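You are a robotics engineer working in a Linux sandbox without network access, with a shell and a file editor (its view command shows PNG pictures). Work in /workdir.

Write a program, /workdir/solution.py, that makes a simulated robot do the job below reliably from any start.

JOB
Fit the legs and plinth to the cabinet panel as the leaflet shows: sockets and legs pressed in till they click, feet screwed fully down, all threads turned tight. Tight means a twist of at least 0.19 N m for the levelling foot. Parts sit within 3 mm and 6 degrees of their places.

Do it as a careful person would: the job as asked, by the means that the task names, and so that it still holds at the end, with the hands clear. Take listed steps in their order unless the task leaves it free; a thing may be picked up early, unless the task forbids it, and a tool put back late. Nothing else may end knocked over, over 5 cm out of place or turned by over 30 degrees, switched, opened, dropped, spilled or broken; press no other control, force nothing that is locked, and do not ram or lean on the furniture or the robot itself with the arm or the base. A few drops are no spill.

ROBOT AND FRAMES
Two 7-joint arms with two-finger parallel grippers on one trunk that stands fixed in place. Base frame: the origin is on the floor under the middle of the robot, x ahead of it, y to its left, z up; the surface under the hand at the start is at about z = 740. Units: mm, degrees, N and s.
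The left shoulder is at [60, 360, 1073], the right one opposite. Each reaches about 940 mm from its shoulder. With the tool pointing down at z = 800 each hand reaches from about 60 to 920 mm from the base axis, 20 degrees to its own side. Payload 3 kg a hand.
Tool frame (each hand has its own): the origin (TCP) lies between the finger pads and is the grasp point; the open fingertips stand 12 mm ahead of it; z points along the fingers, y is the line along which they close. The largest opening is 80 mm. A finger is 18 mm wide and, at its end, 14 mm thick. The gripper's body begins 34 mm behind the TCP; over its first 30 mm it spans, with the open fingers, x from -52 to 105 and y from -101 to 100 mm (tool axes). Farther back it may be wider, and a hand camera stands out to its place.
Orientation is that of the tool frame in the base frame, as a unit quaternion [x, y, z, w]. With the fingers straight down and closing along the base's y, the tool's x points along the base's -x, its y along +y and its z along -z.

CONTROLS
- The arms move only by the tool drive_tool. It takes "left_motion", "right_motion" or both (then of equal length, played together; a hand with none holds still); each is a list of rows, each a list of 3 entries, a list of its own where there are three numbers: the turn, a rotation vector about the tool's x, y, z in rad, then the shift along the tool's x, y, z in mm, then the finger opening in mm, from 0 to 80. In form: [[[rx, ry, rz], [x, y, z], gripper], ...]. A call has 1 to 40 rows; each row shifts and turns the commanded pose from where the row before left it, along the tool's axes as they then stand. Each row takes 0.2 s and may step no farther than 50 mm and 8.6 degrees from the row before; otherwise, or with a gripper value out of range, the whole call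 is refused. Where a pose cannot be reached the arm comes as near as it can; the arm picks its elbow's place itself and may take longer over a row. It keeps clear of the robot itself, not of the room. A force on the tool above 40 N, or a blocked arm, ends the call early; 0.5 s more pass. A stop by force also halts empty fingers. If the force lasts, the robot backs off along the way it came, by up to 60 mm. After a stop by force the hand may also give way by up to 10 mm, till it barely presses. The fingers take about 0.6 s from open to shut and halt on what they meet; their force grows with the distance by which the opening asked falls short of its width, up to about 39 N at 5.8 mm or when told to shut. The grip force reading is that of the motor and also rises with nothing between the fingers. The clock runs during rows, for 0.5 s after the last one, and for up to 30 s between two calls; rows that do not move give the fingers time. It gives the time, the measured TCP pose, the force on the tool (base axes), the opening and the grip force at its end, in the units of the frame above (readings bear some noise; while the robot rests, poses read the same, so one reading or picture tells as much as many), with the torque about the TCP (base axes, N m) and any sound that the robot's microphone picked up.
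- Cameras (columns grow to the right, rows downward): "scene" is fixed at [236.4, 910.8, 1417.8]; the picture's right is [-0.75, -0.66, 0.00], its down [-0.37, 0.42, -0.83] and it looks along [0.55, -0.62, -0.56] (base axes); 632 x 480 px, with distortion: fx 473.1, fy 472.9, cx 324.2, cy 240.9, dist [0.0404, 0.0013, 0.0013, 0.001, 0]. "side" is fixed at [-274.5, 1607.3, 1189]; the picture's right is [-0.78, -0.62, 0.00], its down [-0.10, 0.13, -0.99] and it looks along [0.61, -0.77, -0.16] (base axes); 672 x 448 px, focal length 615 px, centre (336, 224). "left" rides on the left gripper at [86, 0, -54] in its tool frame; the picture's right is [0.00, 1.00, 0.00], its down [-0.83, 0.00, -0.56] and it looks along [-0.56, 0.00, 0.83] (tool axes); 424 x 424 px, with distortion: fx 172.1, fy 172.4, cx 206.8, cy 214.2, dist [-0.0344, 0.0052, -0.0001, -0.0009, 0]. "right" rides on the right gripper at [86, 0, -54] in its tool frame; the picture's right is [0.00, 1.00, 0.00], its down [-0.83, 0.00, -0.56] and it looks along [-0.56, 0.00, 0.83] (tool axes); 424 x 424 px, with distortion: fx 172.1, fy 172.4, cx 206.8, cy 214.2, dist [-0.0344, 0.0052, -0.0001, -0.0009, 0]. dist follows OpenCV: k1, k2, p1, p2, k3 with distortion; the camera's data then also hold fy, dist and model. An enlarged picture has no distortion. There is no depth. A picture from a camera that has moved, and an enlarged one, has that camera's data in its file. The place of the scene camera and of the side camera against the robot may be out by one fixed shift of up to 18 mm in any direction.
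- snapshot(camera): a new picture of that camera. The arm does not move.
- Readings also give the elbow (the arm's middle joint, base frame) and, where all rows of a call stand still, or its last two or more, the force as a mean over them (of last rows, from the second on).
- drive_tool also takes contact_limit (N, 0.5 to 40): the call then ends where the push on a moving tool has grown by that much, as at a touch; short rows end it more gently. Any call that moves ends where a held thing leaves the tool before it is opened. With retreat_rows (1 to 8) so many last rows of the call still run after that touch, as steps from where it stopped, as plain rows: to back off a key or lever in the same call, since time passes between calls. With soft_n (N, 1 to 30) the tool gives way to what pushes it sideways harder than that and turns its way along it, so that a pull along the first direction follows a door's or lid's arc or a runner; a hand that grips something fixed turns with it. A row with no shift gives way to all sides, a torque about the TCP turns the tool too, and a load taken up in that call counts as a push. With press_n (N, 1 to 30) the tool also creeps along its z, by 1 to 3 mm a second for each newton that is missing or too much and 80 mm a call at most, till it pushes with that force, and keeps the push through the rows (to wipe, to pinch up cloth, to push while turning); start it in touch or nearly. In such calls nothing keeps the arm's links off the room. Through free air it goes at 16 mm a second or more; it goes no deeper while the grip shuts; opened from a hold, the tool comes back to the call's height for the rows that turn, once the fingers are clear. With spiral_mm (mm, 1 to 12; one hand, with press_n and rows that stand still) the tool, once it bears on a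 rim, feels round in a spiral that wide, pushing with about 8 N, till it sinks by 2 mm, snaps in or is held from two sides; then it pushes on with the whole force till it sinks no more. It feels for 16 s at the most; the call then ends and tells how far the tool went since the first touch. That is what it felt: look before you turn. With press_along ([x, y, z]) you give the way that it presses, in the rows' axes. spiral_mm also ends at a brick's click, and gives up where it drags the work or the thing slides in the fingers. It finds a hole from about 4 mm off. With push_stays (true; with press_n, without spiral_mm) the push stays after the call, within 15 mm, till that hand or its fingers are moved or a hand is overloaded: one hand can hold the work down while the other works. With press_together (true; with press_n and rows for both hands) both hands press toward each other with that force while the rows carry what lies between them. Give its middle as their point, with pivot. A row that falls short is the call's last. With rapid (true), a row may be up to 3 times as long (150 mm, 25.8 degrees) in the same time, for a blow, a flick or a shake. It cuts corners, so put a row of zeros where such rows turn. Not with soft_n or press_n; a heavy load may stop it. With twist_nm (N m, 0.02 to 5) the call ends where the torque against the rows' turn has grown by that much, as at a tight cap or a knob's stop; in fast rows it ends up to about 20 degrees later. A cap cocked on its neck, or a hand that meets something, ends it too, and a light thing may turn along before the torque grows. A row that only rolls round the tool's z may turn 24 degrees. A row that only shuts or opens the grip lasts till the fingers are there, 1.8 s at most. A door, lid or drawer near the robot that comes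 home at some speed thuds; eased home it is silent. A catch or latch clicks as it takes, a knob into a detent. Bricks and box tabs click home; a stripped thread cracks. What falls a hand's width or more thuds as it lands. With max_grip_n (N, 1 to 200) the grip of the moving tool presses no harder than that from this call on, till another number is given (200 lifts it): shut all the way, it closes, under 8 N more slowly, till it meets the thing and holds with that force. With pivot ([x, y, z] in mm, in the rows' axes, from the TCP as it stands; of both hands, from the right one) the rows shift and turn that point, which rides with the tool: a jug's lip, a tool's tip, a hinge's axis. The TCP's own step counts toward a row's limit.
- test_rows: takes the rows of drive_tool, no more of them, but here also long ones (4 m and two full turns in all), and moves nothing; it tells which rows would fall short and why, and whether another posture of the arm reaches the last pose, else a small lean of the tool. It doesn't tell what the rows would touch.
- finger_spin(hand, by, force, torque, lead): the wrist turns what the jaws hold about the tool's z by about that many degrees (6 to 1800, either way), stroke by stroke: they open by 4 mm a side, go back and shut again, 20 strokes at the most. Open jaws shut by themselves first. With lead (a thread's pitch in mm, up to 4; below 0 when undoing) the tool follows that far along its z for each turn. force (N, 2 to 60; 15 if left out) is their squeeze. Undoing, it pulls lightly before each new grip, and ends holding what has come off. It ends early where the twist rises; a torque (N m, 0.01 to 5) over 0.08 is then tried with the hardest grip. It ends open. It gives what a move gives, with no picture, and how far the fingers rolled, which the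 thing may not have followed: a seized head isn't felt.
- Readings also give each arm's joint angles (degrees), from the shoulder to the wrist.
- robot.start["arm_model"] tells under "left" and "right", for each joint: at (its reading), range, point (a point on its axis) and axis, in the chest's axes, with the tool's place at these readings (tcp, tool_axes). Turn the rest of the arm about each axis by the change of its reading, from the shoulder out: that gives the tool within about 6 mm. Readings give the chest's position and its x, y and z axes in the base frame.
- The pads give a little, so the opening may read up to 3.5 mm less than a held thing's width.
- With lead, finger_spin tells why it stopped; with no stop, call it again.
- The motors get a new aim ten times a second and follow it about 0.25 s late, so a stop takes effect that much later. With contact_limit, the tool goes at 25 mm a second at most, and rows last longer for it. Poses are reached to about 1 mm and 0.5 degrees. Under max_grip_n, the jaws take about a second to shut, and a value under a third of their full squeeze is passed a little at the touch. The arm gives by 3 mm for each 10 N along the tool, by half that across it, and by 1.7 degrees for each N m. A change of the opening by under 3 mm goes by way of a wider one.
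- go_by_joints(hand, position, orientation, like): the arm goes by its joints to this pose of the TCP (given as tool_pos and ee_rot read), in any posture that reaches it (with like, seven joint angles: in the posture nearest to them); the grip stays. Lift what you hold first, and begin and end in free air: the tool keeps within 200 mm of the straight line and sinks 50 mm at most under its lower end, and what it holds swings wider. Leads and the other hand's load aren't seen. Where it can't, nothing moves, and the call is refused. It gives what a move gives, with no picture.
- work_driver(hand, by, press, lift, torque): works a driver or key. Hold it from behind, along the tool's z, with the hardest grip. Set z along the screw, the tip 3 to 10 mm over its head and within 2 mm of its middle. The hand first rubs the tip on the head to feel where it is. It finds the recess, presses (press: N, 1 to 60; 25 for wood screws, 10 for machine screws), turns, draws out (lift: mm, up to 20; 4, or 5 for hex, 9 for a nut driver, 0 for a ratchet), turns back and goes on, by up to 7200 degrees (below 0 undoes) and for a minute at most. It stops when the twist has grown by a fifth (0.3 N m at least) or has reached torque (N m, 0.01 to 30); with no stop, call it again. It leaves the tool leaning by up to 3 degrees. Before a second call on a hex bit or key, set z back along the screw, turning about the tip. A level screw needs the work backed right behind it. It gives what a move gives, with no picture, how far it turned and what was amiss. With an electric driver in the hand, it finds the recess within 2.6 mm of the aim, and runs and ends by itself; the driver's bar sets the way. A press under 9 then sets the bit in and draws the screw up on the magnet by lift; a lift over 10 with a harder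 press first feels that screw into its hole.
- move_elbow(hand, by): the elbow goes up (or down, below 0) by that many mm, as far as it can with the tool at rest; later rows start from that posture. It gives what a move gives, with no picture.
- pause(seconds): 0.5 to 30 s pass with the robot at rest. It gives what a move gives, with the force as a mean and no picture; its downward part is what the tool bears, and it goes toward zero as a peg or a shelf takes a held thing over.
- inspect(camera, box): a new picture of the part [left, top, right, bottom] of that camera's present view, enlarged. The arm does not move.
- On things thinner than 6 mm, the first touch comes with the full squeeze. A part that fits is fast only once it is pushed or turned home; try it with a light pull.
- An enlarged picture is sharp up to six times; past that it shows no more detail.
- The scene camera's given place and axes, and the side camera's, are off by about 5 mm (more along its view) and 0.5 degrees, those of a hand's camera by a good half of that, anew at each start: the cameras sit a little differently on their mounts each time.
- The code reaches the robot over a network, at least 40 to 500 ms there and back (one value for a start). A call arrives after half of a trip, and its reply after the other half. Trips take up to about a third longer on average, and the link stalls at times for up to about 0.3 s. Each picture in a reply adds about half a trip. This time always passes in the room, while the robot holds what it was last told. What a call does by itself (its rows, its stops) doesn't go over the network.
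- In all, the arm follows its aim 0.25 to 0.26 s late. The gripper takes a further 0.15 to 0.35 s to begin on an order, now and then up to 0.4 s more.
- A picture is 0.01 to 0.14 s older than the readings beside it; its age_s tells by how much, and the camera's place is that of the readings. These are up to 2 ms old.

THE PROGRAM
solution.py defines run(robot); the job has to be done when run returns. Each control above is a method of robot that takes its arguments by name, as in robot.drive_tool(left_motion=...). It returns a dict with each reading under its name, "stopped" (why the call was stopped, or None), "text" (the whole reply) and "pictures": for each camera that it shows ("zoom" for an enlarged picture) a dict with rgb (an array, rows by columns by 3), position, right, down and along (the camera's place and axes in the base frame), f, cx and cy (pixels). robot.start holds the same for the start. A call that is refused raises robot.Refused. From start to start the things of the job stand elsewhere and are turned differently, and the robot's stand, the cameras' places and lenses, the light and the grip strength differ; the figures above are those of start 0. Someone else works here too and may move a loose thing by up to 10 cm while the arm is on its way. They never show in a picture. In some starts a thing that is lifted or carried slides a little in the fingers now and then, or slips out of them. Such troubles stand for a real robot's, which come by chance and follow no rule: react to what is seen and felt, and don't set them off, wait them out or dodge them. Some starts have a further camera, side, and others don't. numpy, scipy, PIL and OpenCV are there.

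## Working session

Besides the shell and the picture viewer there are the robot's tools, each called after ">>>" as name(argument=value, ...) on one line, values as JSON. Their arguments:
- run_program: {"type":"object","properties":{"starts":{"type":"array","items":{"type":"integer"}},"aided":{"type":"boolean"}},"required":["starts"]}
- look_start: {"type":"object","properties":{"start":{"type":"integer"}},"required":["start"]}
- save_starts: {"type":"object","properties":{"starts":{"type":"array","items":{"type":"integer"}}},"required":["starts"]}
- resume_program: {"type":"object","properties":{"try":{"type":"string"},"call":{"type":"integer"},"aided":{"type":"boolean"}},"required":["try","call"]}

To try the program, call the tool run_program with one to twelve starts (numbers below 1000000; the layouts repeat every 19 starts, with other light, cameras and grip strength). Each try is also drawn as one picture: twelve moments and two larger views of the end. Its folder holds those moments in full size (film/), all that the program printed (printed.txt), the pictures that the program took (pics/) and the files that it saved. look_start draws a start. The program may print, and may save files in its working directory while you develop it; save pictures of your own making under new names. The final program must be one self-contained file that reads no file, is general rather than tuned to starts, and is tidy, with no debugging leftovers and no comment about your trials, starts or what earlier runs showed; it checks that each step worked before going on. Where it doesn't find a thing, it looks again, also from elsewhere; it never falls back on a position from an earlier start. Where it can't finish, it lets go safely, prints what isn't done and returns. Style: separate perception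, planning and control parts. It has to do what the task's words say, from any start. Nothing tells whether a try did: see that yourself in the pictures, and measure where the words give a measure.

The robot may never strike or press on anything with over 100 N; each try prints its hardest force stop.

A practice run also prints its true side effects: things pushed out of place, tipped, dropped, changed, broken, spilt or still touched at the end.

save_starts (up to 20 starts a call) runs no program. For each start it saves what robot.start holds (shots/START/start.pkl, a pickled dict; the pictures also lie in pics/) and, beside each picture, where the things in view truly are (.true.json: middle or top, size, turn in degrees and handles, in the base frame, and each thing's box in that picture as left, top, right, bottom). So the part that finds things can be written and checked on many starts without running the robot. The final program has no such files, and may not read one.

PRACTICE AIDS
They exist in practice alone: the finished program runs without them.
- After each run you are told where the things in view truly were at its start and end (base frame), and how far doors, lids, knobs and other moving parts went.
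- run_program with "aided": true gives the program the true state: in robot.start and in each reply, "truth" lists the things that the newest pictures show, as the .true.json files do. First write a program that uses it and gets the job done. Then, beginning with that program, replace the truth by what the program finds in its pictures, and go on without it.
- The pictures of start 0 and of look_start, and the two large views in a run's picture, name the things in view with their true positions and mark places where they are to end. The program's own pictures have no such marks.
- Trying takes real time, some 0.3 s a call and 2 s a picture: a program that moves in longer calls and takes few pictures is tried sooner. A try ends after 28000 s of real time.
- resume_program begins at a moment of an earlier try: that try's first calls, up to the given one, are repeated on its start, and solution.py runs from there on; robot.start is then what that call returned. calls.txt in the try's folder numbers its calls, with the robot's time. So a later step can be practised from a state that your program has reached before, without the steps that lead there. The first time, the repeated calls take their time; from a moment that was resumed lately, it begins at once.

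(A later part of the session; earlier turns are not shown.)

```bash
cd /workdir; ls; wc -l dev/src/*.py dev/*.py; cat dev/src/a_base.py
```

```text
dev
pics
runs
shots
solution.py
start0
   259 dev/src/a_base.py
   457 dev/src/b_perc.py
   340 dev/src/c_plan.py
   128 dev/src/d_ctrl.py
   503 dev/src/e_job.py
    16 dev/build.py
    34 dev/camlib.py
    17 dev/dims.py
    29 dev/e1.py
     6 dev/ed.py
   108 dev/hooks.py
    15 dev/mont.py
    27 dev/off.py
    30 dev/plansim.py
    16 dev/samp.py
    24 dev/showfits.py
    32 dev/t9.py
    16 dev/t_free.py
    85 dev/x0.py
    13 dev/x1.py
    53 dev/x_drop.py
  2208 total
"""Fit sockets, legs, clips, levelling feet and the plinth to the cabinet panel.

Lengths are in mm, angles in degrees, forces in N; places are in the robot's base frame.
"""
import functools
import itertools
from dataclasses import dataclass

import cv2
import numpy as np
from scipy import optimize, special
from scipy.spatial.transform import Rotation

UP = np.array([0.0, 0.0, 1.0])


class Failure(Exception):
    """A step that could not be done."""


# ======================================================================================
# Geometry
# ======================================================================================

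def wrap(angle, period=360.0):
    return (angle + period / 2) % period - period / 2


def heading(yaw):
    return np.array([np.cos(np.radians(yaw)), np.sin(np.radians(yaw)), 0.0])


def bearing(vector):
    return float(np.degrees(np.arctan2(vector[1], vector[0])))


def turn(vector):
    """Rotation matrix of a rotation vector given in degrees."""
    return Rotation.from_rotvec(np.asarray(vector, float), degrees=True).as_matrix()


def apart(a, b):
    """Horizontal distance of two points."""
    return float(np.hypot(a[0] - b[0], a[1] - b[1]))


class Pose:
    """A rigid frame: origin p, axes in the columns of R."""

    def __init__(self, p=(0, 0, 0), R=None):
        self.p = np.array(p, float)
        self.R = np.eye(3) if R is None else np.array(R, float)

    @staticmethod
    def level(p, yaw=0.0):
        return Pose(p, turn(UP * yaw))

    def __mul__(self, other):
        return Pose(self(other.p), self.R @ other.R)

    def __call__(self, points):
        return np.asarray(points, float) @ self.R.T + self.p

    def inverse(self):
        return Pose(-self.R.T @ self.p, self.R.T)

    def shifted(self, shift):
        return Pose(self.p + shift, self.R)

    def raised(self, height):
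        return self.shifted(UP * height)

    def turned(self, vector):
        return Pose(self.p, turn(vector) @ self.R)

    def angle_to(self, other):
        return float(np.degrees(Rotation.from_matrix(self.R.T @ other.R).magnitude()))

    @property
    def yaw(self):
        return bearing(self.R[:, 0])

    @property
    def tilt(self):
        return float(np.degrees(np.arccos(np.clip(self.R[2, 2], -1, 1))))


class Box:
    def __init__(self, low, high):
        self.low, self.high = np.array(low, float), np.array(high, float)

    def shifted(self, shift):
        return Box(self.low + shift, self.high + shift)

    def distance(self, points):
        gap = np.maximum(self.low - points, points - self.high)
        return np.linalg.norm(np.maximum(gap, 0), axis=-1) + np.minimum(gap.max(-1), 0)

    def hides(self, points, eye):
        way = eye - points
        way = np.where(abs(way) < 1e-9, 1e-9, way)
        a, b = (self.low + 0.1 - points) / way, (self.high - 0.1 - points) / way
        return np.maximum(np.minimum(a, b).max(1), 0) < np.minimum(np.maximum(a, b).min(1), 1)

    def edges(self, eye):
        corners = list(itertools.product(*zip(self.low, self.high)))
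        return [np.array([a, b]) for a, b in itertools.combinations(corners, 2)
                if np.count_nonzero(np.subtract(a, b)) == 1]

    def surface(self, step):
        axes = [np.linspace(a, b, int(np.ceil((b - a) / step)) + 1) for a, b in zip(self.low, self.high)]
        points = np.stack(np.meshgrid(*axes), -1).reshape(-1, 3)
        return points[self.distance(points) > -1e-6]


class Cylinder:
    def __init__(self, radius, bottom, top, xy=(0, 0)):
        self.radius, self.bottom, self.top = radius, bottom, top
        self.centre = np.array([*xy, 0], float)

    def shifted(self, shift):
        return Cylinder(self.radius, self.bottom + shift[2], self.top + shift[2], (self.centre + shift)[:2])

    def distance(self, points):
        q = points - self.centre
        gap = np.stack([np.hypot(q[..., 0], q[..., 1]) - self.radius,
                        np.maximum(self.bottom - q[..., 2], q[..., 2] - self.top)], -1)
        return np.linalg.norm(np.maximum(gap, 0), axis=-1) + np.minimum(gap.max(-1), 0)

    def hides(self, points, eye):
        q, way = points - self.centre, eye - points
        a = (way[:, :2] ** 2).sum(1) + 1e-9
        b = (q[:, :2] * way[:, :2]).sum(1)
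        root = b * b - a * ((q[:, :2] ** 2).sum(1) - (self.radius - 0.2) ** 2)
        half = np.sqrt(np.maximum(root, 0))
        rise = np.where(abs(way[:, 2]) < 1e-9, 1e-9, way[:, 2])
        low, high = (self.bottom + 0.1 - q[:, 2]) / rise, (self.top - 0.1 - q[:, 2]) / rise
        enter = np.maximum(np.maximum((-b - half) / a, np.minimum(low, high)), 0)
        leave = np.minimum(np.minimum((-b + half) / a, np.maximum(low, high)), 1)
        return (root > 0) & (enter < leave)

    def edges(self, eye):
        lines = [circle(self.radius, z) + self.centre for z in (self.bottom, self.top)]
        way = eye - self.centre
        if np.hypot(way[0], way[1]) > self.radius * 1.3:
            spread = np.degrees(np.arccos(self.radius / np.hypot(way[0], way[1])))
            for side in (-1, 1):
                flank = self.centre + self.radius * heading(bearing(way) + side * spread)
                lines.append(np.array([flank + UP * self.bottom, flank + UP * self.top]))
        return lines

    def surface(self, step):
        heights = np.linspace(self.bottom, self.top, int(np.ceil((self.top - self.bottom) / step)) + 1)
        count = int(np.ceil(2 * np.pi * self.radius / step)) + 3
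        return np.vstack([circle(self.radius, z, count) for z in heights]) + self.centre


def circle(radius, z, count=48):
    angles = np.linspace(0, 2 * np.pi, count + 1)
    return np.stack([radius * np.cos(angles), radius * np.sin(angles), np.full(count + 1, float(z))], 1)


def rectangle(x, y, z):
    return np.array([[-x, -y, z], [x, -y, z], [x, y, z], [-x, y, z], [-x, -y, z]], float)


def block(x, y, bottom, top):
    return Box((-x, -y, bottom), (x, y, top))


class Shape:
    """A part as solids and further edge lines, with the origin in the middle of its top.

    Pegs are out of sight while the part is in a rack, in the hand or in its place; whole includes them.
    """

    def __init__(self, name, solids, lines=(), period=0.0, pegs=()):
        self.name, self.solids, self.lines, self.period = name, solids, list(lines), period
        self.whole = Shape(name, solids + pegs, lines, period) if pegs else self
        self.points = np.vstack([solid.surface(15) for solid in solids] + self.lines)
        self.radius = float(np.hypot(self.points[:, 0], self.points[:, 1]).max())

    def distance(self, points):
        return np.min([solid.distance(points) for solid in self.solids], 0)

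    def hides(self, points, eye):
        hidden = np.zeros(len(points), bool)
        for solid in self.solids:
            hidden |= solid.hides(points, eye)
        return hidden

    def surface(self, step):
        return np.vstack([solid.surface(step) for solid in self.solids])

    def outline(self, eye, step):
        """Points and directions along the edges that can be seen from eye."""
        points, tangents = [], []
        for line in self.lines + [edge for solid in self.solids for edge in solid.edges(eye)]:
            pieces = np.diff(line, axis=0)
            lengths = np.linalg.norm(pieces, axis=1)
            ends = np.cumsum(lengths)
            count = max(1, int(ends[-1] / step))
            along = (np.arange(count) + 0.5) * ends[-1] / count
            piece = np.searchsorted(ends, along)
            direction = pieces[piece] / lengths[piece, None]
            points.append(line[piece + 1] - direction * (ends[piece] - along)[:, None])
            tangents.append(direction)
        points, tangents = np.vstack(points), np.vstack(tangents)
        seen = ~self.hides(points, eye)
        return points[seen], tangents[seen]


# ======================================================================================
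# The kit
# ======================================================================================

TABLE = 740.0
PANEL_THICKNESS = 18.0
PEG_SPACING = 16.0
STATIONS = np.array([[-105.0, -80, 0], [105, -80, 0], [-105, 62, 0], [105, 62, 0]])
HOLES = np.array([station + [side * PEG_SPACING, 0, 0] for station in STATIONS for side in (-1, 1)])

PANEL = Shape("panel", [block(150, 120, -PANEL_THICKNESS, 0)], period=360)
HOLE = Shape("hole", [], [circle(5.05, 0)])
HOLE_PAIR = Shape("hole pair", [], [circle(5.25, 0) + [side * PEG_SPACING, 0, 0] for side in (-1, 1)], period=180)
SOCKET = Shape("socket", [block(17, 17, -25, 0), block(26.5, 26.5, -29.5, -25.2)], [rectangle(12.8, 12.8, 0)],
               period=90, pegs=[Cylinder(4.8, -41, -29.5, (side * PEG_SPACING, 0)) for side in (-1, 1)])
LEG = Shape("leg", [Cylinder(10.8, -30, -3), Cylinder(16, -103, -30.5)], [circle(8.3, 0)],
            pegs=[block(11, 11, -123, -103)])
CLIP = Shape("clip", [Cylinder(20.3, -18, 0), Box((20, -1.8, -18), (34.6, 1.8, 0)),
                      Box((34.6, -9.5, -18), (36.5, 9.5, 0))], [circle(17.2, 0)], period=360)
FOOT = Shape("foot", [Cylinder(26.3, -10.5, 0), Cylinder(15.5, -44, -10.5)])
BRACKETS = [Box((x - 12.2, 6, -114), (x + 12.2, 12, -89)) for x in (-105, 105)]
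PLINTH = Shape("plinth", [block(150, 6, -140, 0)] + BRACKETS, period=360)
PLINTH_OFFSET = 105.0
CLIP_REACH = 36.5


@dataclass(frozen=True)
class Spec:
    """How a part is handled. Heights are those of its top; depth is that of the grasp below the top."""
    length: float
    lying: float
    seated: float
    depth: float
    width: float
    opening: float
    hover: float


SPECS = {
    SOCKET: Spec(length=41, lying=48, seated=30.2, depth=4, width=33, opening=56, hover=70),
    LEG: Spec(length=123, lying=128, seated=133, depth=12, width=21, opening=44, hover=75),
    CLIP: Spec(length=18, lying=18, seated=48, depth=0, width=40.5, opening=60, hover=50),
    FOOT: Spec(length=44, lying=44, seated=149.5, depth=6, width=53, opening=74, hover=50),
    PLINTH: Spec(length=140, lying=146, seated=140, depth=16, width=11.5, opening=50, hover=30),
}
```

```bash
cd /workdir; cat dev/src/b_perc.py
```

```text
# ======================================================================================
# Perception
# ======================================================================================

def fingers(width):
    """What the fingers and the palm hide from the hand's camera, in the tool frame."""
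    half = width / 2
    solids = [Box((-60, -110, -90), (36, 110, -32))]
    for side in (-1, 1):
        for reach, thick, back, front in ((11, 17, -14, 14), (15, 34, -36, -8)):
            inner, outer = sorted((side * (half - 1.5), side * (half + thick)))
            solids.append(Box((-reach, inner, back), (reach, outer, front)))
    return Shape("fingers", solids)


class View:
    """One picture of a hand's camera; mount corrects the camera's given place."""

    def __init__(self, picture, tool, width, mount=None):
        self.rgb = np.asarray(picture["rgb"], np.float32)
        u, _, v = np.linalg.svd(np.array([picture["right"], picture["down"], picture["along"]], float).T)
        self.given = Pose(picture["position"], u @ v)
        self.camera = self.given * (mount or Pose())
        self.focal = np.array([picture["f"], picture.get("fy", picture["f"])], float)
        self.centre = np.array([picture["cx"], picture["cy"]], float)
        self.dist = np.array(picture.get("dist", np.zeros(5)), float)
        self.screens = [(fingers(width), tool)]
        self.light = self.rgb.mean(2)
        self.linear = cv2.GaussianBlur((self.rgb / 255) ** 2.2, (0, 0), 0.8)
        self.warmth = np.log((self.rgb[..., 0] + 10) / (self.rgb[..., 2] + 10))
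        self._fields = {}

    def project(self, points, camera=None):
        q = (camera or self.camera).inverse()(points)
        depth = np.maximum(q[..., 2], 1e-3)
        x, y = np.clip(q[..., 0] / depth, -2.5, 2.5), np.clip(q[..., 1] / depth, -2.5, 2.5)
        k1, k2, p1, p2, k3 = self.dist
        r = x * x + y * y
        gain = 1 + r * (k1 + r * (k2 + r * k3))
        return np.stack([x * gain + 2 * p1 * x * y + p2 * (r + 2 * x * x),
                         y * gain + p1 * (r + 2 * y * y) + 2 * p2 * x * y], -1) * self.focal + self.centre

    def pixel_size(self, point):
        return max(self.camera.inverse()(point)[2], 20.0) / self.focal[0]

    def sees(self, points, margin=3):
        flat = points.reshape(-1, 3)
        pixels = self.project(flat)
        seen = ((pixels > margin) & (pixels < np.array(self.light.shape[::-1]) - 1 - margin)).all(1)
        for shape, pose in self.screens:
            local = pose.inverse()
            seen[seen] = ~shape.hides(local(flat[seen]), local(self.camera.p))
        return seen.reshape(points.shape[:-1])

    def grain(self, blur):
        """Edge strength and direction of every pixel, as a vector of twice the edge's angle."""
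        blur = round(max(blur, 0.7), 1)
        if blur not in self._fields:
            xx = yy = xy = 0.0
            for channel in (np.log(self.light + 20), self.warmth * 0.7):
                gy, gx = np.gradient(cv2.GaussianBlur(channel, (0, 0), blur) * blur)
                xx, yy, xy = xx + gx * gx, yy + gy * gy, xy + gx * gy
            size = np.sqrt(xx + yy) + 1e-6
            self._fields[blur] = np.dstack([xx - yy, 2 * xy]) / (size * (size + 0.04))[..., None]
        return self._fields[blur]


def sample(image, pixels):
    pixels = pixels.astype(np.float32)
    return cv2.remap(image, pixels[..., 0], pixels[..., 1], cv2.INTER_LINEAR)


def project_outline(shape, pose, view, step):
    """The part's visible edge points (its own frame), their pixels and the normals there."""
    points, tangents = shape.outline(pose.inverse()(view.camera.p), step)
    seen = view.sees(pose(points))
    points, tangents = points[seen], tangents[seen]
    pixels = view.project(pose(points))
    along = view.project(pose(points + tangents)) - pixels
    length = np.linalg.norm(along, axis=1)
    keep = length > 0.15 / view.pixel_size(pose.p)
    return points[keep], pixels[keep], along[keep, ::-1] * [-1, 1] / length[keep, None]


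def search(shape, pose, views, shifts, yaws, step):
    """The pose, among those shifted and turned so, whose outline lies best on the pictures' edges."""
    best, best_score = pose, -np.inf
    for yaw in yaws:
        turned = pose.turned(UP * yaw)
        total, count = np.zeros(len(shifts)), 1
        for view in views:
            points, _, normals = project_outline(shape, turned, view, max(2.0, 2 * step))
            if len(points):
                pixels = view.project(turned(points)[None] + shifts[:, None])
                grain = sample(view.grain(0.55 * step / view.pixel_size(pose.p)), pixels)
                total += (grain[..., 0] @ (normals[:, 0] ** 2 - normals[:, 1] ** 2)
                          + grain[..., 1] @ (2 * normals[:, 0] * normals[:, 1]))
                count += len(points)
        if total.max() / count > best_score:
            best, best_score = turned.shifted(shifts[total.argmax()]), total.max() / count
    return best, best_score


def nearest_edges(view, pixels, normals, reach):
    """Offset (pixels, along the normal) and weight of the clearest edge near each pixel."""
    steps = np.arange(-np.ceil(reach) - 2, np.ceil(reach) + 2.01, 0.5)
    line = pixels[:, None] + steps[None, :, None] * normals[:, None]
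    profile = sum(sample(view.linear, line + side * normals[:, None, ::-1] * [-1, 1]) for side in (-1, 0, 1)) / 3
    slope = np.linalg.norm(profile[:, 2:] - profile[:, :-2], axis=2)
    slope /= np.linalg.norm(profile, axis=2).mean(1, keepdims=True) + 0.025
    left, middle, right, steps = slope[:, :-2], slope[:, 1:-1], slope[:, 2:], steps[2:-2]
    peak = (middle >= left) & (middle > right) & (abs(steps) <= reach)
    choice = (peak * np.sqrt(middle) * np.exp(-(steps / reach) ** 2)).argmax(1)
    rows = np.arange(len(pixels))
    a, b, c = left[rows, choice], middle[rows, choice], right[rows, choice]
    offset = steps[choice] + 0.25 * (a - c) / np.minimum(a - 2 * b + c, -1e-9) * peak[rows, choice]
    return offset, peak[rows, choice] * b * b / (b * b + 0.05 ** 2)


def refine(shape, pose, views, freedom, reaches=(1.5, 1.0, 0.6, 0.6)):
    """Pull the outline onto the edges. freedom: expected errors of x, y, z and of the turns about them."""
    freedom = np.array(freedom, float)
    start, change, quality = pose, np.zeros(6), 0.0
    for reach in reaches:
        rows, offsets, weights, scales = [], [], [], []
        for view in views:
            size = view.pixel_size(pose.p)
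            points, pixels, normals = project_outline(shape, pose, view, max(1.0, 2 * size))
            if len(points) == 0:
                continue
            offset, weight = nearest_edges(view, pixels, normals, max(reach / size, 1.5))
            moves = [pose.shifted(axis * 0.1) for axis in np.eye(3)] + [pose.turned(axis * 0.1) for axis in np.eye(3)]
            rows.append(np.stack([((view.project(m(points)) - pixels) * normals).sum(1) * 10 for m in moves], 1))
            offsets.append(offset)
            weights.append(weight)
            scales.append(np.full(len(points), max(0.5 * reach / size, 0.8)))
        if not rows:
            return pose, 0.0
        rows, offsets, weights, scales = np.vstack(rows) * freedom, *map(np.concatenate, (offsets, weights, scales))
        step = np.zeros(6)
        for _ in range(5):
            agreement = weights / (1 + ((offsets - rows @ step) / scales) ** 2) ** 2
            weighted = rows * (agreement / scales ** 2 * 0.3)[:, None]
            step = np.linalg.solve(weighted.T @ rows + np.eye(6), weighted.T @ offsets - change)
        change += step
        pose = start.shifted((change * freedom)[:3]).turned((change * freedom)[3:])
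        quality = float(agreement.mean())
    return pose, quality


def steps(reach, step):
    return np.arange(-np.ceil(reach / step), np.ceil(reach / step) + 1) * step


def grid(reach, step):
    return np.stack(np.meshgrid(steps(reach, step), steps(reach, step), [0.0]), -1).reshape(-1, 3)


def locate(shape, guess, views, reach=6.0, spin=0.0):
    """Pose and quality (0 to 1) of a level part within reach mm and spin degrees of the guess."""
    pose, step, freedom = guess, max(1.0, reach / 12), (3, 3, 0, 0, 0, 5 if spin else 0)
    while step > 0.4:
        yaw_step = np.degrees(1.5 * step / shape.radius)
        pose, _ = search(shape, pose, views, grid(reach, step), steps(spin, yaw_step), max(step, 0.7))
        reach, spin, step = 1.5 * step, min(spin, 1.2 * yaw_step), step / 2
    return refine(shape, pose, views, freedom)


def locate_held(shape, guess, view):
    """Pose and quality of a part in the fingers, which may have slid down or swung a little."""
    spin = 2 if shape.period else 0
    held, held_score = search(shape, guess, [view], grid(2, 0.5), (0,), 0.7)
    slides = np.vstack([grid(1, 0.5) - UP * drop for drop in np.arange(2, 16, 0.5)])
    slid, slid_score = search(shape, guess, [view], slides, (0,), 0.7)
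    if slid_score > 1.1 * held_score:
        return refine(shape, slid, [view], (0.5, 0.5, 2, 1.5, 1.5, spin))
    return refine(shape, held, [view], (1.5, 1.5, 0.6, 1, 1, spin))


def locate_board(guess, view):
    """Pose and quality of the plinth, which may have slid or swung in its own plane."""
    shifts = grid(16, 1)[:, [0, 2, 1]] @ guess.R.T
    swings = [guess.turned(guess.R[:, 1] * angle) for angle in steps(8, 1)]
    pose, _ = max((search(PLINTH, swung, [view], shifts, (0,), 1.2) for swung in swings), key=lambda fit: fit[1])
    return refine(PLINTH, pose, [view], (3, 0, 3, 0, 3, 0), (4, 2.5, 1.5, 1, 1))


def is_seated(pose, seat):
    return np.linalg.norm(pose.p - seat.p) < 3 and pose.angle_to(seat) < 1.5


class Plan:
    """A level grid over the table, onto which pictures are laid."""

    def __init__(self, low, high, step):
        self.step = step
        self.xy = np.stack(np.meshgrid(np.arange(low[0], high[0], step), np.arange(low[1], high[1], step),
                                       indexing="ij"), -1)

    def lay(self, view, image, z):
        points = np.dstack([self.xy, np.full(self.xy.shape[:2], z)])
        return sample(image, view.project(points)), view.sees(points)

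    def ring(self, image, inner, outer):
        radius = np.hypot(*np.meshgrid(steps(outer, self.step), steps(outer, self.step)))
        kernel = ((radius >= inner) & (radius <= outer)).astype(np.float32)
        return cv2.filter2D(image.astype(np.float32), -1, kernel / kernel.sum())

    def peaks(self, score, floor, spacing, most):
        score, found = score.copy(), []
        while len(found) < most and score.max() > floor:
            xy = self.xy.reshape(-1, 2)[score.argmax()]
            found.append(xy)
            score[np.linalg.norm(self.xy - xy, axis=2) < spacing] = floor
        return found


def find_panel(views, low, high, top):
    """The panel by its pattern of holes; the yellow tape tells its front from its back."""
    plan = Plan(low, high, 1.5)
    total, count = 0.0, 0.5
    for view in views:
        light, seen = plan.lay(view, np.log(view.light + 10), top)
        around = cv2.morphologyEx(light, cv2.MORPH_OPEN, np.ones((3, 3)))
        rim = np.min([np.roll(around, np.round(heading(a)[:2] * 6.5).astype(int), (0, 1))
                      for a in range(0, 360, 45)], 0)
        total, count = total + np.clip(rim - plan.ring(light, 0, 3), 0, 1) * seen, count + seen
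    spots = np.array(plan.peaks(total / count, 0.15, 12, 30)).reshape(-1, 2)
    best, best_score = None, 4.0
    for (a, b), (i, j) in itertools.product(itertools.permutations(spots, 2), ((0, 3), (4, 7), (0, 4), (3, 7))):
        if abs(apart(a, b) - apart(HOLES[i], HOLES[j])) < 7:
            pose = Pose.level((*(a + b) / 2, top), bearing(b - a) - bearing(HOLES[j] - HOLES[i]))
            pose = pose * Pose(-(HOLES[i] + HOLES[j]) / 2)
            gaps = np.linalg.norm(pose(HOLES)[:, None, :2] - spots, axis=2).min(1)
            score = np.exp(-(gaps / 6) ** 2).sum()
            if score > best_score:
                best, best_score = pose, score
    if best is None:
        return None
    flipped = best * Pose.level((0, STATIONS[0, 1] + STATIONS[2, 1], 0), 180)
    return max((best, flipped), key=lambda pose: tape_contrast(pose, views))


def tape_contrast(panel, views):
    strips = np.array([[(u, v, 0) for u in np.linspace(-140, 140, 29)] for v in (112.0, 92.0)])
    contrasts = [0.0]
    for view in views:
        colour = sample(view.rgb, view.project(panel(strips)))
        yellow = np.log(colour + 10) @ [-1, 2, -1]
        contrasts += list((yellow[0] - yellow[1])[view.sees(panel(strips)).all(0)])
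    return float(np.median(contrasts))


def sight_holes(panel, views, reach):
    """(view, hole, pixel) for every hole that shows clearly."""
    sightings = []
    for view, station in itertools.product(views, STATIONS):
        if not view.sees(panel(station + rectangle(PEG_SPACING + 7, 7, 0))).all():
            continue
        pair, _ = locate(HOLE_PAIR, panel * Pose(station), [view], reach)
        for offset in np.array([[-PEG_SPACING, 0, 0], [PEG_SPACING, 0, 0]]):
            hole, quality = refine(HOLE, pair * Pose(offset), [view], (3, 3, 0, 0, 0, 0))
            if quality > 0.4:
                sightings.append((view, station + offset, view.project(hole.p)))
    return sightings


def calibrate(panel, sightings, panel_doubt):
    """How the camera really sits on the hand, the panel's pose, and the error left (mm)."""
    def unpack(x):
        return Pose(x[:3], turn(x[3:6])), panel.shifted(x[6:9]).turned(UP * x[9])

    def misses(x):
        mount, pose = unpack(x)
        return np.array([(view.project(pose(hole), view.given * mount) - pixel) * view.pixel_size(pose(hole))
                         for view, hole, pixel in sightings])

    spread = np.r_[4, 4, 4, 0.5, 0.5, 0.5, panel_doubt, panel_doubt, 0.1, panel_doubt / 2]
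    x = optimize.least_squares(lambda x: np.r_[misses(x).ravel() / 0.2, x / spread], np.zeros(10), loss="soft_l1").x
    return (*unpack(x), float(np.median(np.linalg.norm(misses(x), axis=1))))


SIGNATURES = {
    SOCKET: (-25, (0, 24), [(39, 46)]),
    LEG: (0, (0, 8), [(15, 22)]),
    CLIP: (0, (16.5, 21), [(0, 12), (25, 30)]),
    FOOT: (0, (0, 22), [(30, 36)]),
}


def grey_spots(shape, top, views, low, high):
    """Places where the pictures agree on a grey patch of the part's size against the warm wood."""
    level, patch, surrounds = SIGNATURES[shape]
    plan = Plan(np.subtract(low, 50), np.add(high, 50), 2.0)
    total, count = 0.0, 0.5
    for view in views:
        warmth, seen = plan.lay(view, view.warmth, top + level)
        contrast = np.min([plan.ring(warmth, *ring) for ring in surrounds], 0) - plan.ring(warmth, *patch)
        seen = plan.ring(seen, *surrounds[-1]) > 0.97
        total, count = total + np.tanh(contrast / 0.25) * seen, count + seen
    inside = ((plan.xy >= low) & (plan.xy <= high)).all(2)
    return plan.peaks(total / count * inside, 0.1, 25, 12)


def find_parts(tops, views, low, high):
    """(shape, pose) of the parts between low and high, the clearest first; tops gives each shape's height."""
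    candidates = []
    for shape, top in tops.items():
        for xy in grey_spots(shape, top, views, low, high):
            pose = Pose((*xy, top))
            near = sorted((view for view in views if view.sees(pose(circle(25, 0, 8))).all()),
                          key=lambda view: apart(view.camera.p, xy))[:3]
            if shape.period:
                pose, _ = search(shape, pose, near, grid(4, 2), np.arange(0, shape.period, 8.0), 2.0)
            scores = []
            for view in near:
                single, _ = search(shape, pose, [view], grid(7, 1), (0,), 1.0)
                scores.append(search(shape, single, [view], grid(1, 0.5), (-4, 0, 4) if shape.period else (0,), 1.0))
            if scores:
                fit = Pose(np.mean([found.p for found, _ in scores], 0), pose.R)
                candidates.append((shape, fit, sum(score for _, score in scores) / (len(scores) + 0.3)))
    parts = []
    for shape, pose, quality in sorted(candidates, key=lambda candidate: -candidate[2]):
        if quality > 0.26 and all(apart(pose.p, other.p) > 35 for _, other in parts):
            parts.append((shape, pose))
    return parts


def find_plinth(views, low, high, top):
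    """The upright plinth by its green face; its y axis points to the side that bears the brackets."""
    face = [(x, 6, z) for x in (-140, -60, 0, 60, 140) for z in (-8, -50, -132)]
    around = ([(x, 6, z) for x in (-162, 162) for z in (-10, -70, -130)]
              + [(x, y, z) for x in (-130, 0, 130) for y, z in ((-4, 0), (19, -146))])
    signs = np.r_[np.ones(len(face)), -np.ones(len(around))]
    plan = Plan(low, high, 8.0)
    places = np.dstack([plan.xy, np.full(plan.xy.shape[:2], top)]).reshape(-1, 1, 3)
    greens = [cv2.GaussianBlur(np.clip(np.log((v.rgb[..., 1] + 10) / (v.rgb[..., 0] + 10)) / 0.08 + 0.3, 0, 1), (0, 0), 2)
              for v in views]
    best, best_score = None, 0.4 * len(face)
    for yaw in range(-180, 180, 6):
        pose = Pose.level((0, 0, 0), yaw)
        score = np.zeros(len(places))
        for view, green in zip(views, greens):
            facing = (view.camera.p - places[:, 0]) @ pose.R[:, 1] > 30
            if facing.any():
                score[facing] += sample(green, view.project(places[facing] + pose(face + around))) @ signs
        if score.max() > best_score:
            best, best_score = pose.shifted(places[score.argmax(), 0]), score.max()
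    if best is None:
        return None
    pose, _ = locate(PLINTH, best, views, 12, 8)
    spots = np.array([[(x, 9, z) for x in (-112, -98, 98, 112)] for z in (-98, -65)], float)
    shades = [sample(view.light, view.project(pose(spots))) for view in views
              if pose.inverse()(view.camera.p)[1] > 80]
    darker = [bracket / board for shade in shades for bracket, board in shade.T if bracket * board > 0]
    return pose.turned(UP * 180) if darker and np.median(darker) > 0.85 else pose


def silhouettes(view, placed):
    """The pixels that these (shape, pose) cover, with a small margin."""
    mask = np.zeros(view.light.shape, np.uint8)
    for shape, pose in placed:
        for solid in shape.whole.solids:
            hull = cv2.convexHull(view.project(pose(solid.surface(12))).astype(np.int32))
            cv2.fillConvexPoly(mask, hull, 1)
            cv2.polylines(mask, [hull], True, 1, int(np.clip(5 / view.pixel_size(pose.p), 3, 20)))
    return mask > 0


def part_colour(view, shape):
    """For every pixel, from 0 to 1: is it as grey (and, but for a clip, as dark) as the part?"""
    warmth, wood = cv2.GaussianBlur(view.warmth, (0, 0), 1), np.percentile(view.warmth, 85)
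    if shape is CLIP:
        return special.expit((wood - 0.2 - warmth) / 0.03) * (view.rgb[..., 0] < 250)
    shade = np.log(view.light / np.percentile(view.light, 70) + 0.02)
    return special.expit((wood - 0.2 - warmth - 0.1 * np.maximum(shade + 0.5, -1)) / 0.03) * special.expit(-(shade + 0.2) / 0.05)


def strays(shape, views, low, high, height):
    """Places where the pictures show the part's colour and no known thing accounts for it."""
    plan = Plan(low, high, 3.0)
    colours = [(part_colour(view, shape), silhouettes(view, view.screens)) for view in views]
    scores = []
    for z in (height + 14, height + 32):
        total, count = 0.0, 0.0
        for view, (colour, known) in zip(views, colours):
            free, seen = plan.lay(view, (~known).astype(np.float32), z)
            total = total + plan.lay(view, colour.astype(np.float32), z)[0] * free * seen
            count = count + free * seen
        scores.append(plan.ring(total, 0, 20) / (plan.ring(count, 0, 20) + 0.7))
    return [np.array([*xy, height + 20]) for xy in plan.peaks(np.max(scores, 0), 0.12, 60, 4)]


class Tumbled:
    """Finds the pose of a part that lies anyhow: first within its coloured patch in each view, then by edges."""

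    def __init__(self, shape, views, floor):
        self.shape, self.views, self.floor = shape.whole, views, floor
        self.random = np.random.default_rng(0)
        self.middle = -UP * SPECS[shape].length / 2
        skin = self.shape.surface(7)
        skin = skin[self.shape.distance(skin) > -0.1]
        self.skin = skin[self.random.permutation(len(skin))[:160]] - self.middle
        self.maps = []
        for view in views:
            known = silhouettes(view, view.screens)
            coloured = (part_colour(view, shape) > 0.5) & ~known
            gap = cv2.distanceTransform((~coloured).astype(np.uint8), cv2.DIST_L2, 3) * view.pixel_size(view.camera.p - UP * 280)
            self.maps.append(np.sqrt(1 + np.minimum(gap, np.where(known, 2, 40))).astype(np.float32) - 1)

    def misfit(self, places, turns):
        points = places[:, None] + self.skin @ turns.transpose(0, 2, 1)
        outside = sum(cv2.remap(gaps, *np.moveaxis(view.project(points).astype(np.float32), 2, 0), cv2.INTER_LINEAR,
                                borderMode=cv2.BORDER_CONSTANT, borderValue=1.5).mean(1)
                      for view, gaps in zip(self.views, self.maps))
        return outside / len(self.views) + 0.05 * np.maximum(self.floor(points) - points[..., 2] - 1, 0).max(1)

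    def coarse(self, near):
        turns = Rotation.random(6000, self.random).as_matrix()
        places = near + self.random.normal(0, 18, (len(turns), 3)) * [1, 1, 0]
        points = places[:, None] + self.skin @ turns.transpose(0, 2, 1)
        places[:, 2] += (self.floor(points) - points[..., 2]).max(1)
        best = np.argsort(self.misfit(places, turns))[:60]
        places, turns, tries = places[best], turns[best], 24
        for spread in np.geomspace(8, 0.5, 16):
            change = self.random.normal(0, spread, (len(best), tries, 6)) * (np.arange(tries) > 0)[:, None]
            moved = (places[:, None] + change[..., :3] * 0.7).reshape(-1, 3)
            turned = turn(change[..., 3:].reshape(-1, 3) * 2) @ np.repeat(turns, tries, 0)
            chosen = self.misfit(moved, turned).reshape(-1, tries).argmin(1) + np.arange(len(best)) * tries
            places, turns = moved[chosen], turned[chosen]
        poses = []
        for index in np.argsort(self.misfit(places, turns)):
            pose = Pose(places[index], turns[index]) * Pose(-self.middle)
            if all(self.differ(pose, other) for other in poses):
                poses.append(pose)
        return poses[:8]

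    def differ(self, a, b):
        spin = abs(wrap((a.inverse() * b).yaw, self.shape.period)) if self.shape.period else 0
        return spin > 15 or np.linalg.norm(a.p - b.p) > 6 or a.R[:, 2] @ b.R[:, 2] < np.cos(np.radians(10))

    def rated(self, pose):
        edges = search(self.shape, pose, self.views, np.zeros((1, 3)), (0,), 1.0)[1]
        return edges - 0.5 * self.misfit(pose(self.middle)[None], pose.R[None])[0]

    def fitted(self, pose, reaches):
        return refine(self.shape, pose, self.views, (4, 4, 4, 6, 6, 6), reaches)[0]

    def find(self, near):
        """The part's pose and how well it fits (0 to 1)."""
        pose = max((self.fitted(pose, (4, 3, 2, 1.5, 1)) for pose in self.coarse(near)), key=self.rated)
        spins = {SOCKET.whole: (0, 90), LEG.whole: range(0, 90, 3)}.get(self.shape, (0,))
        pose = max((pose * Pose.level((0, 0, 0), spin) for spin in spins), key=self.rated)
        pose = self.fitted(pose, (1, 0.6))
        return pose, self.rated(pose)
```

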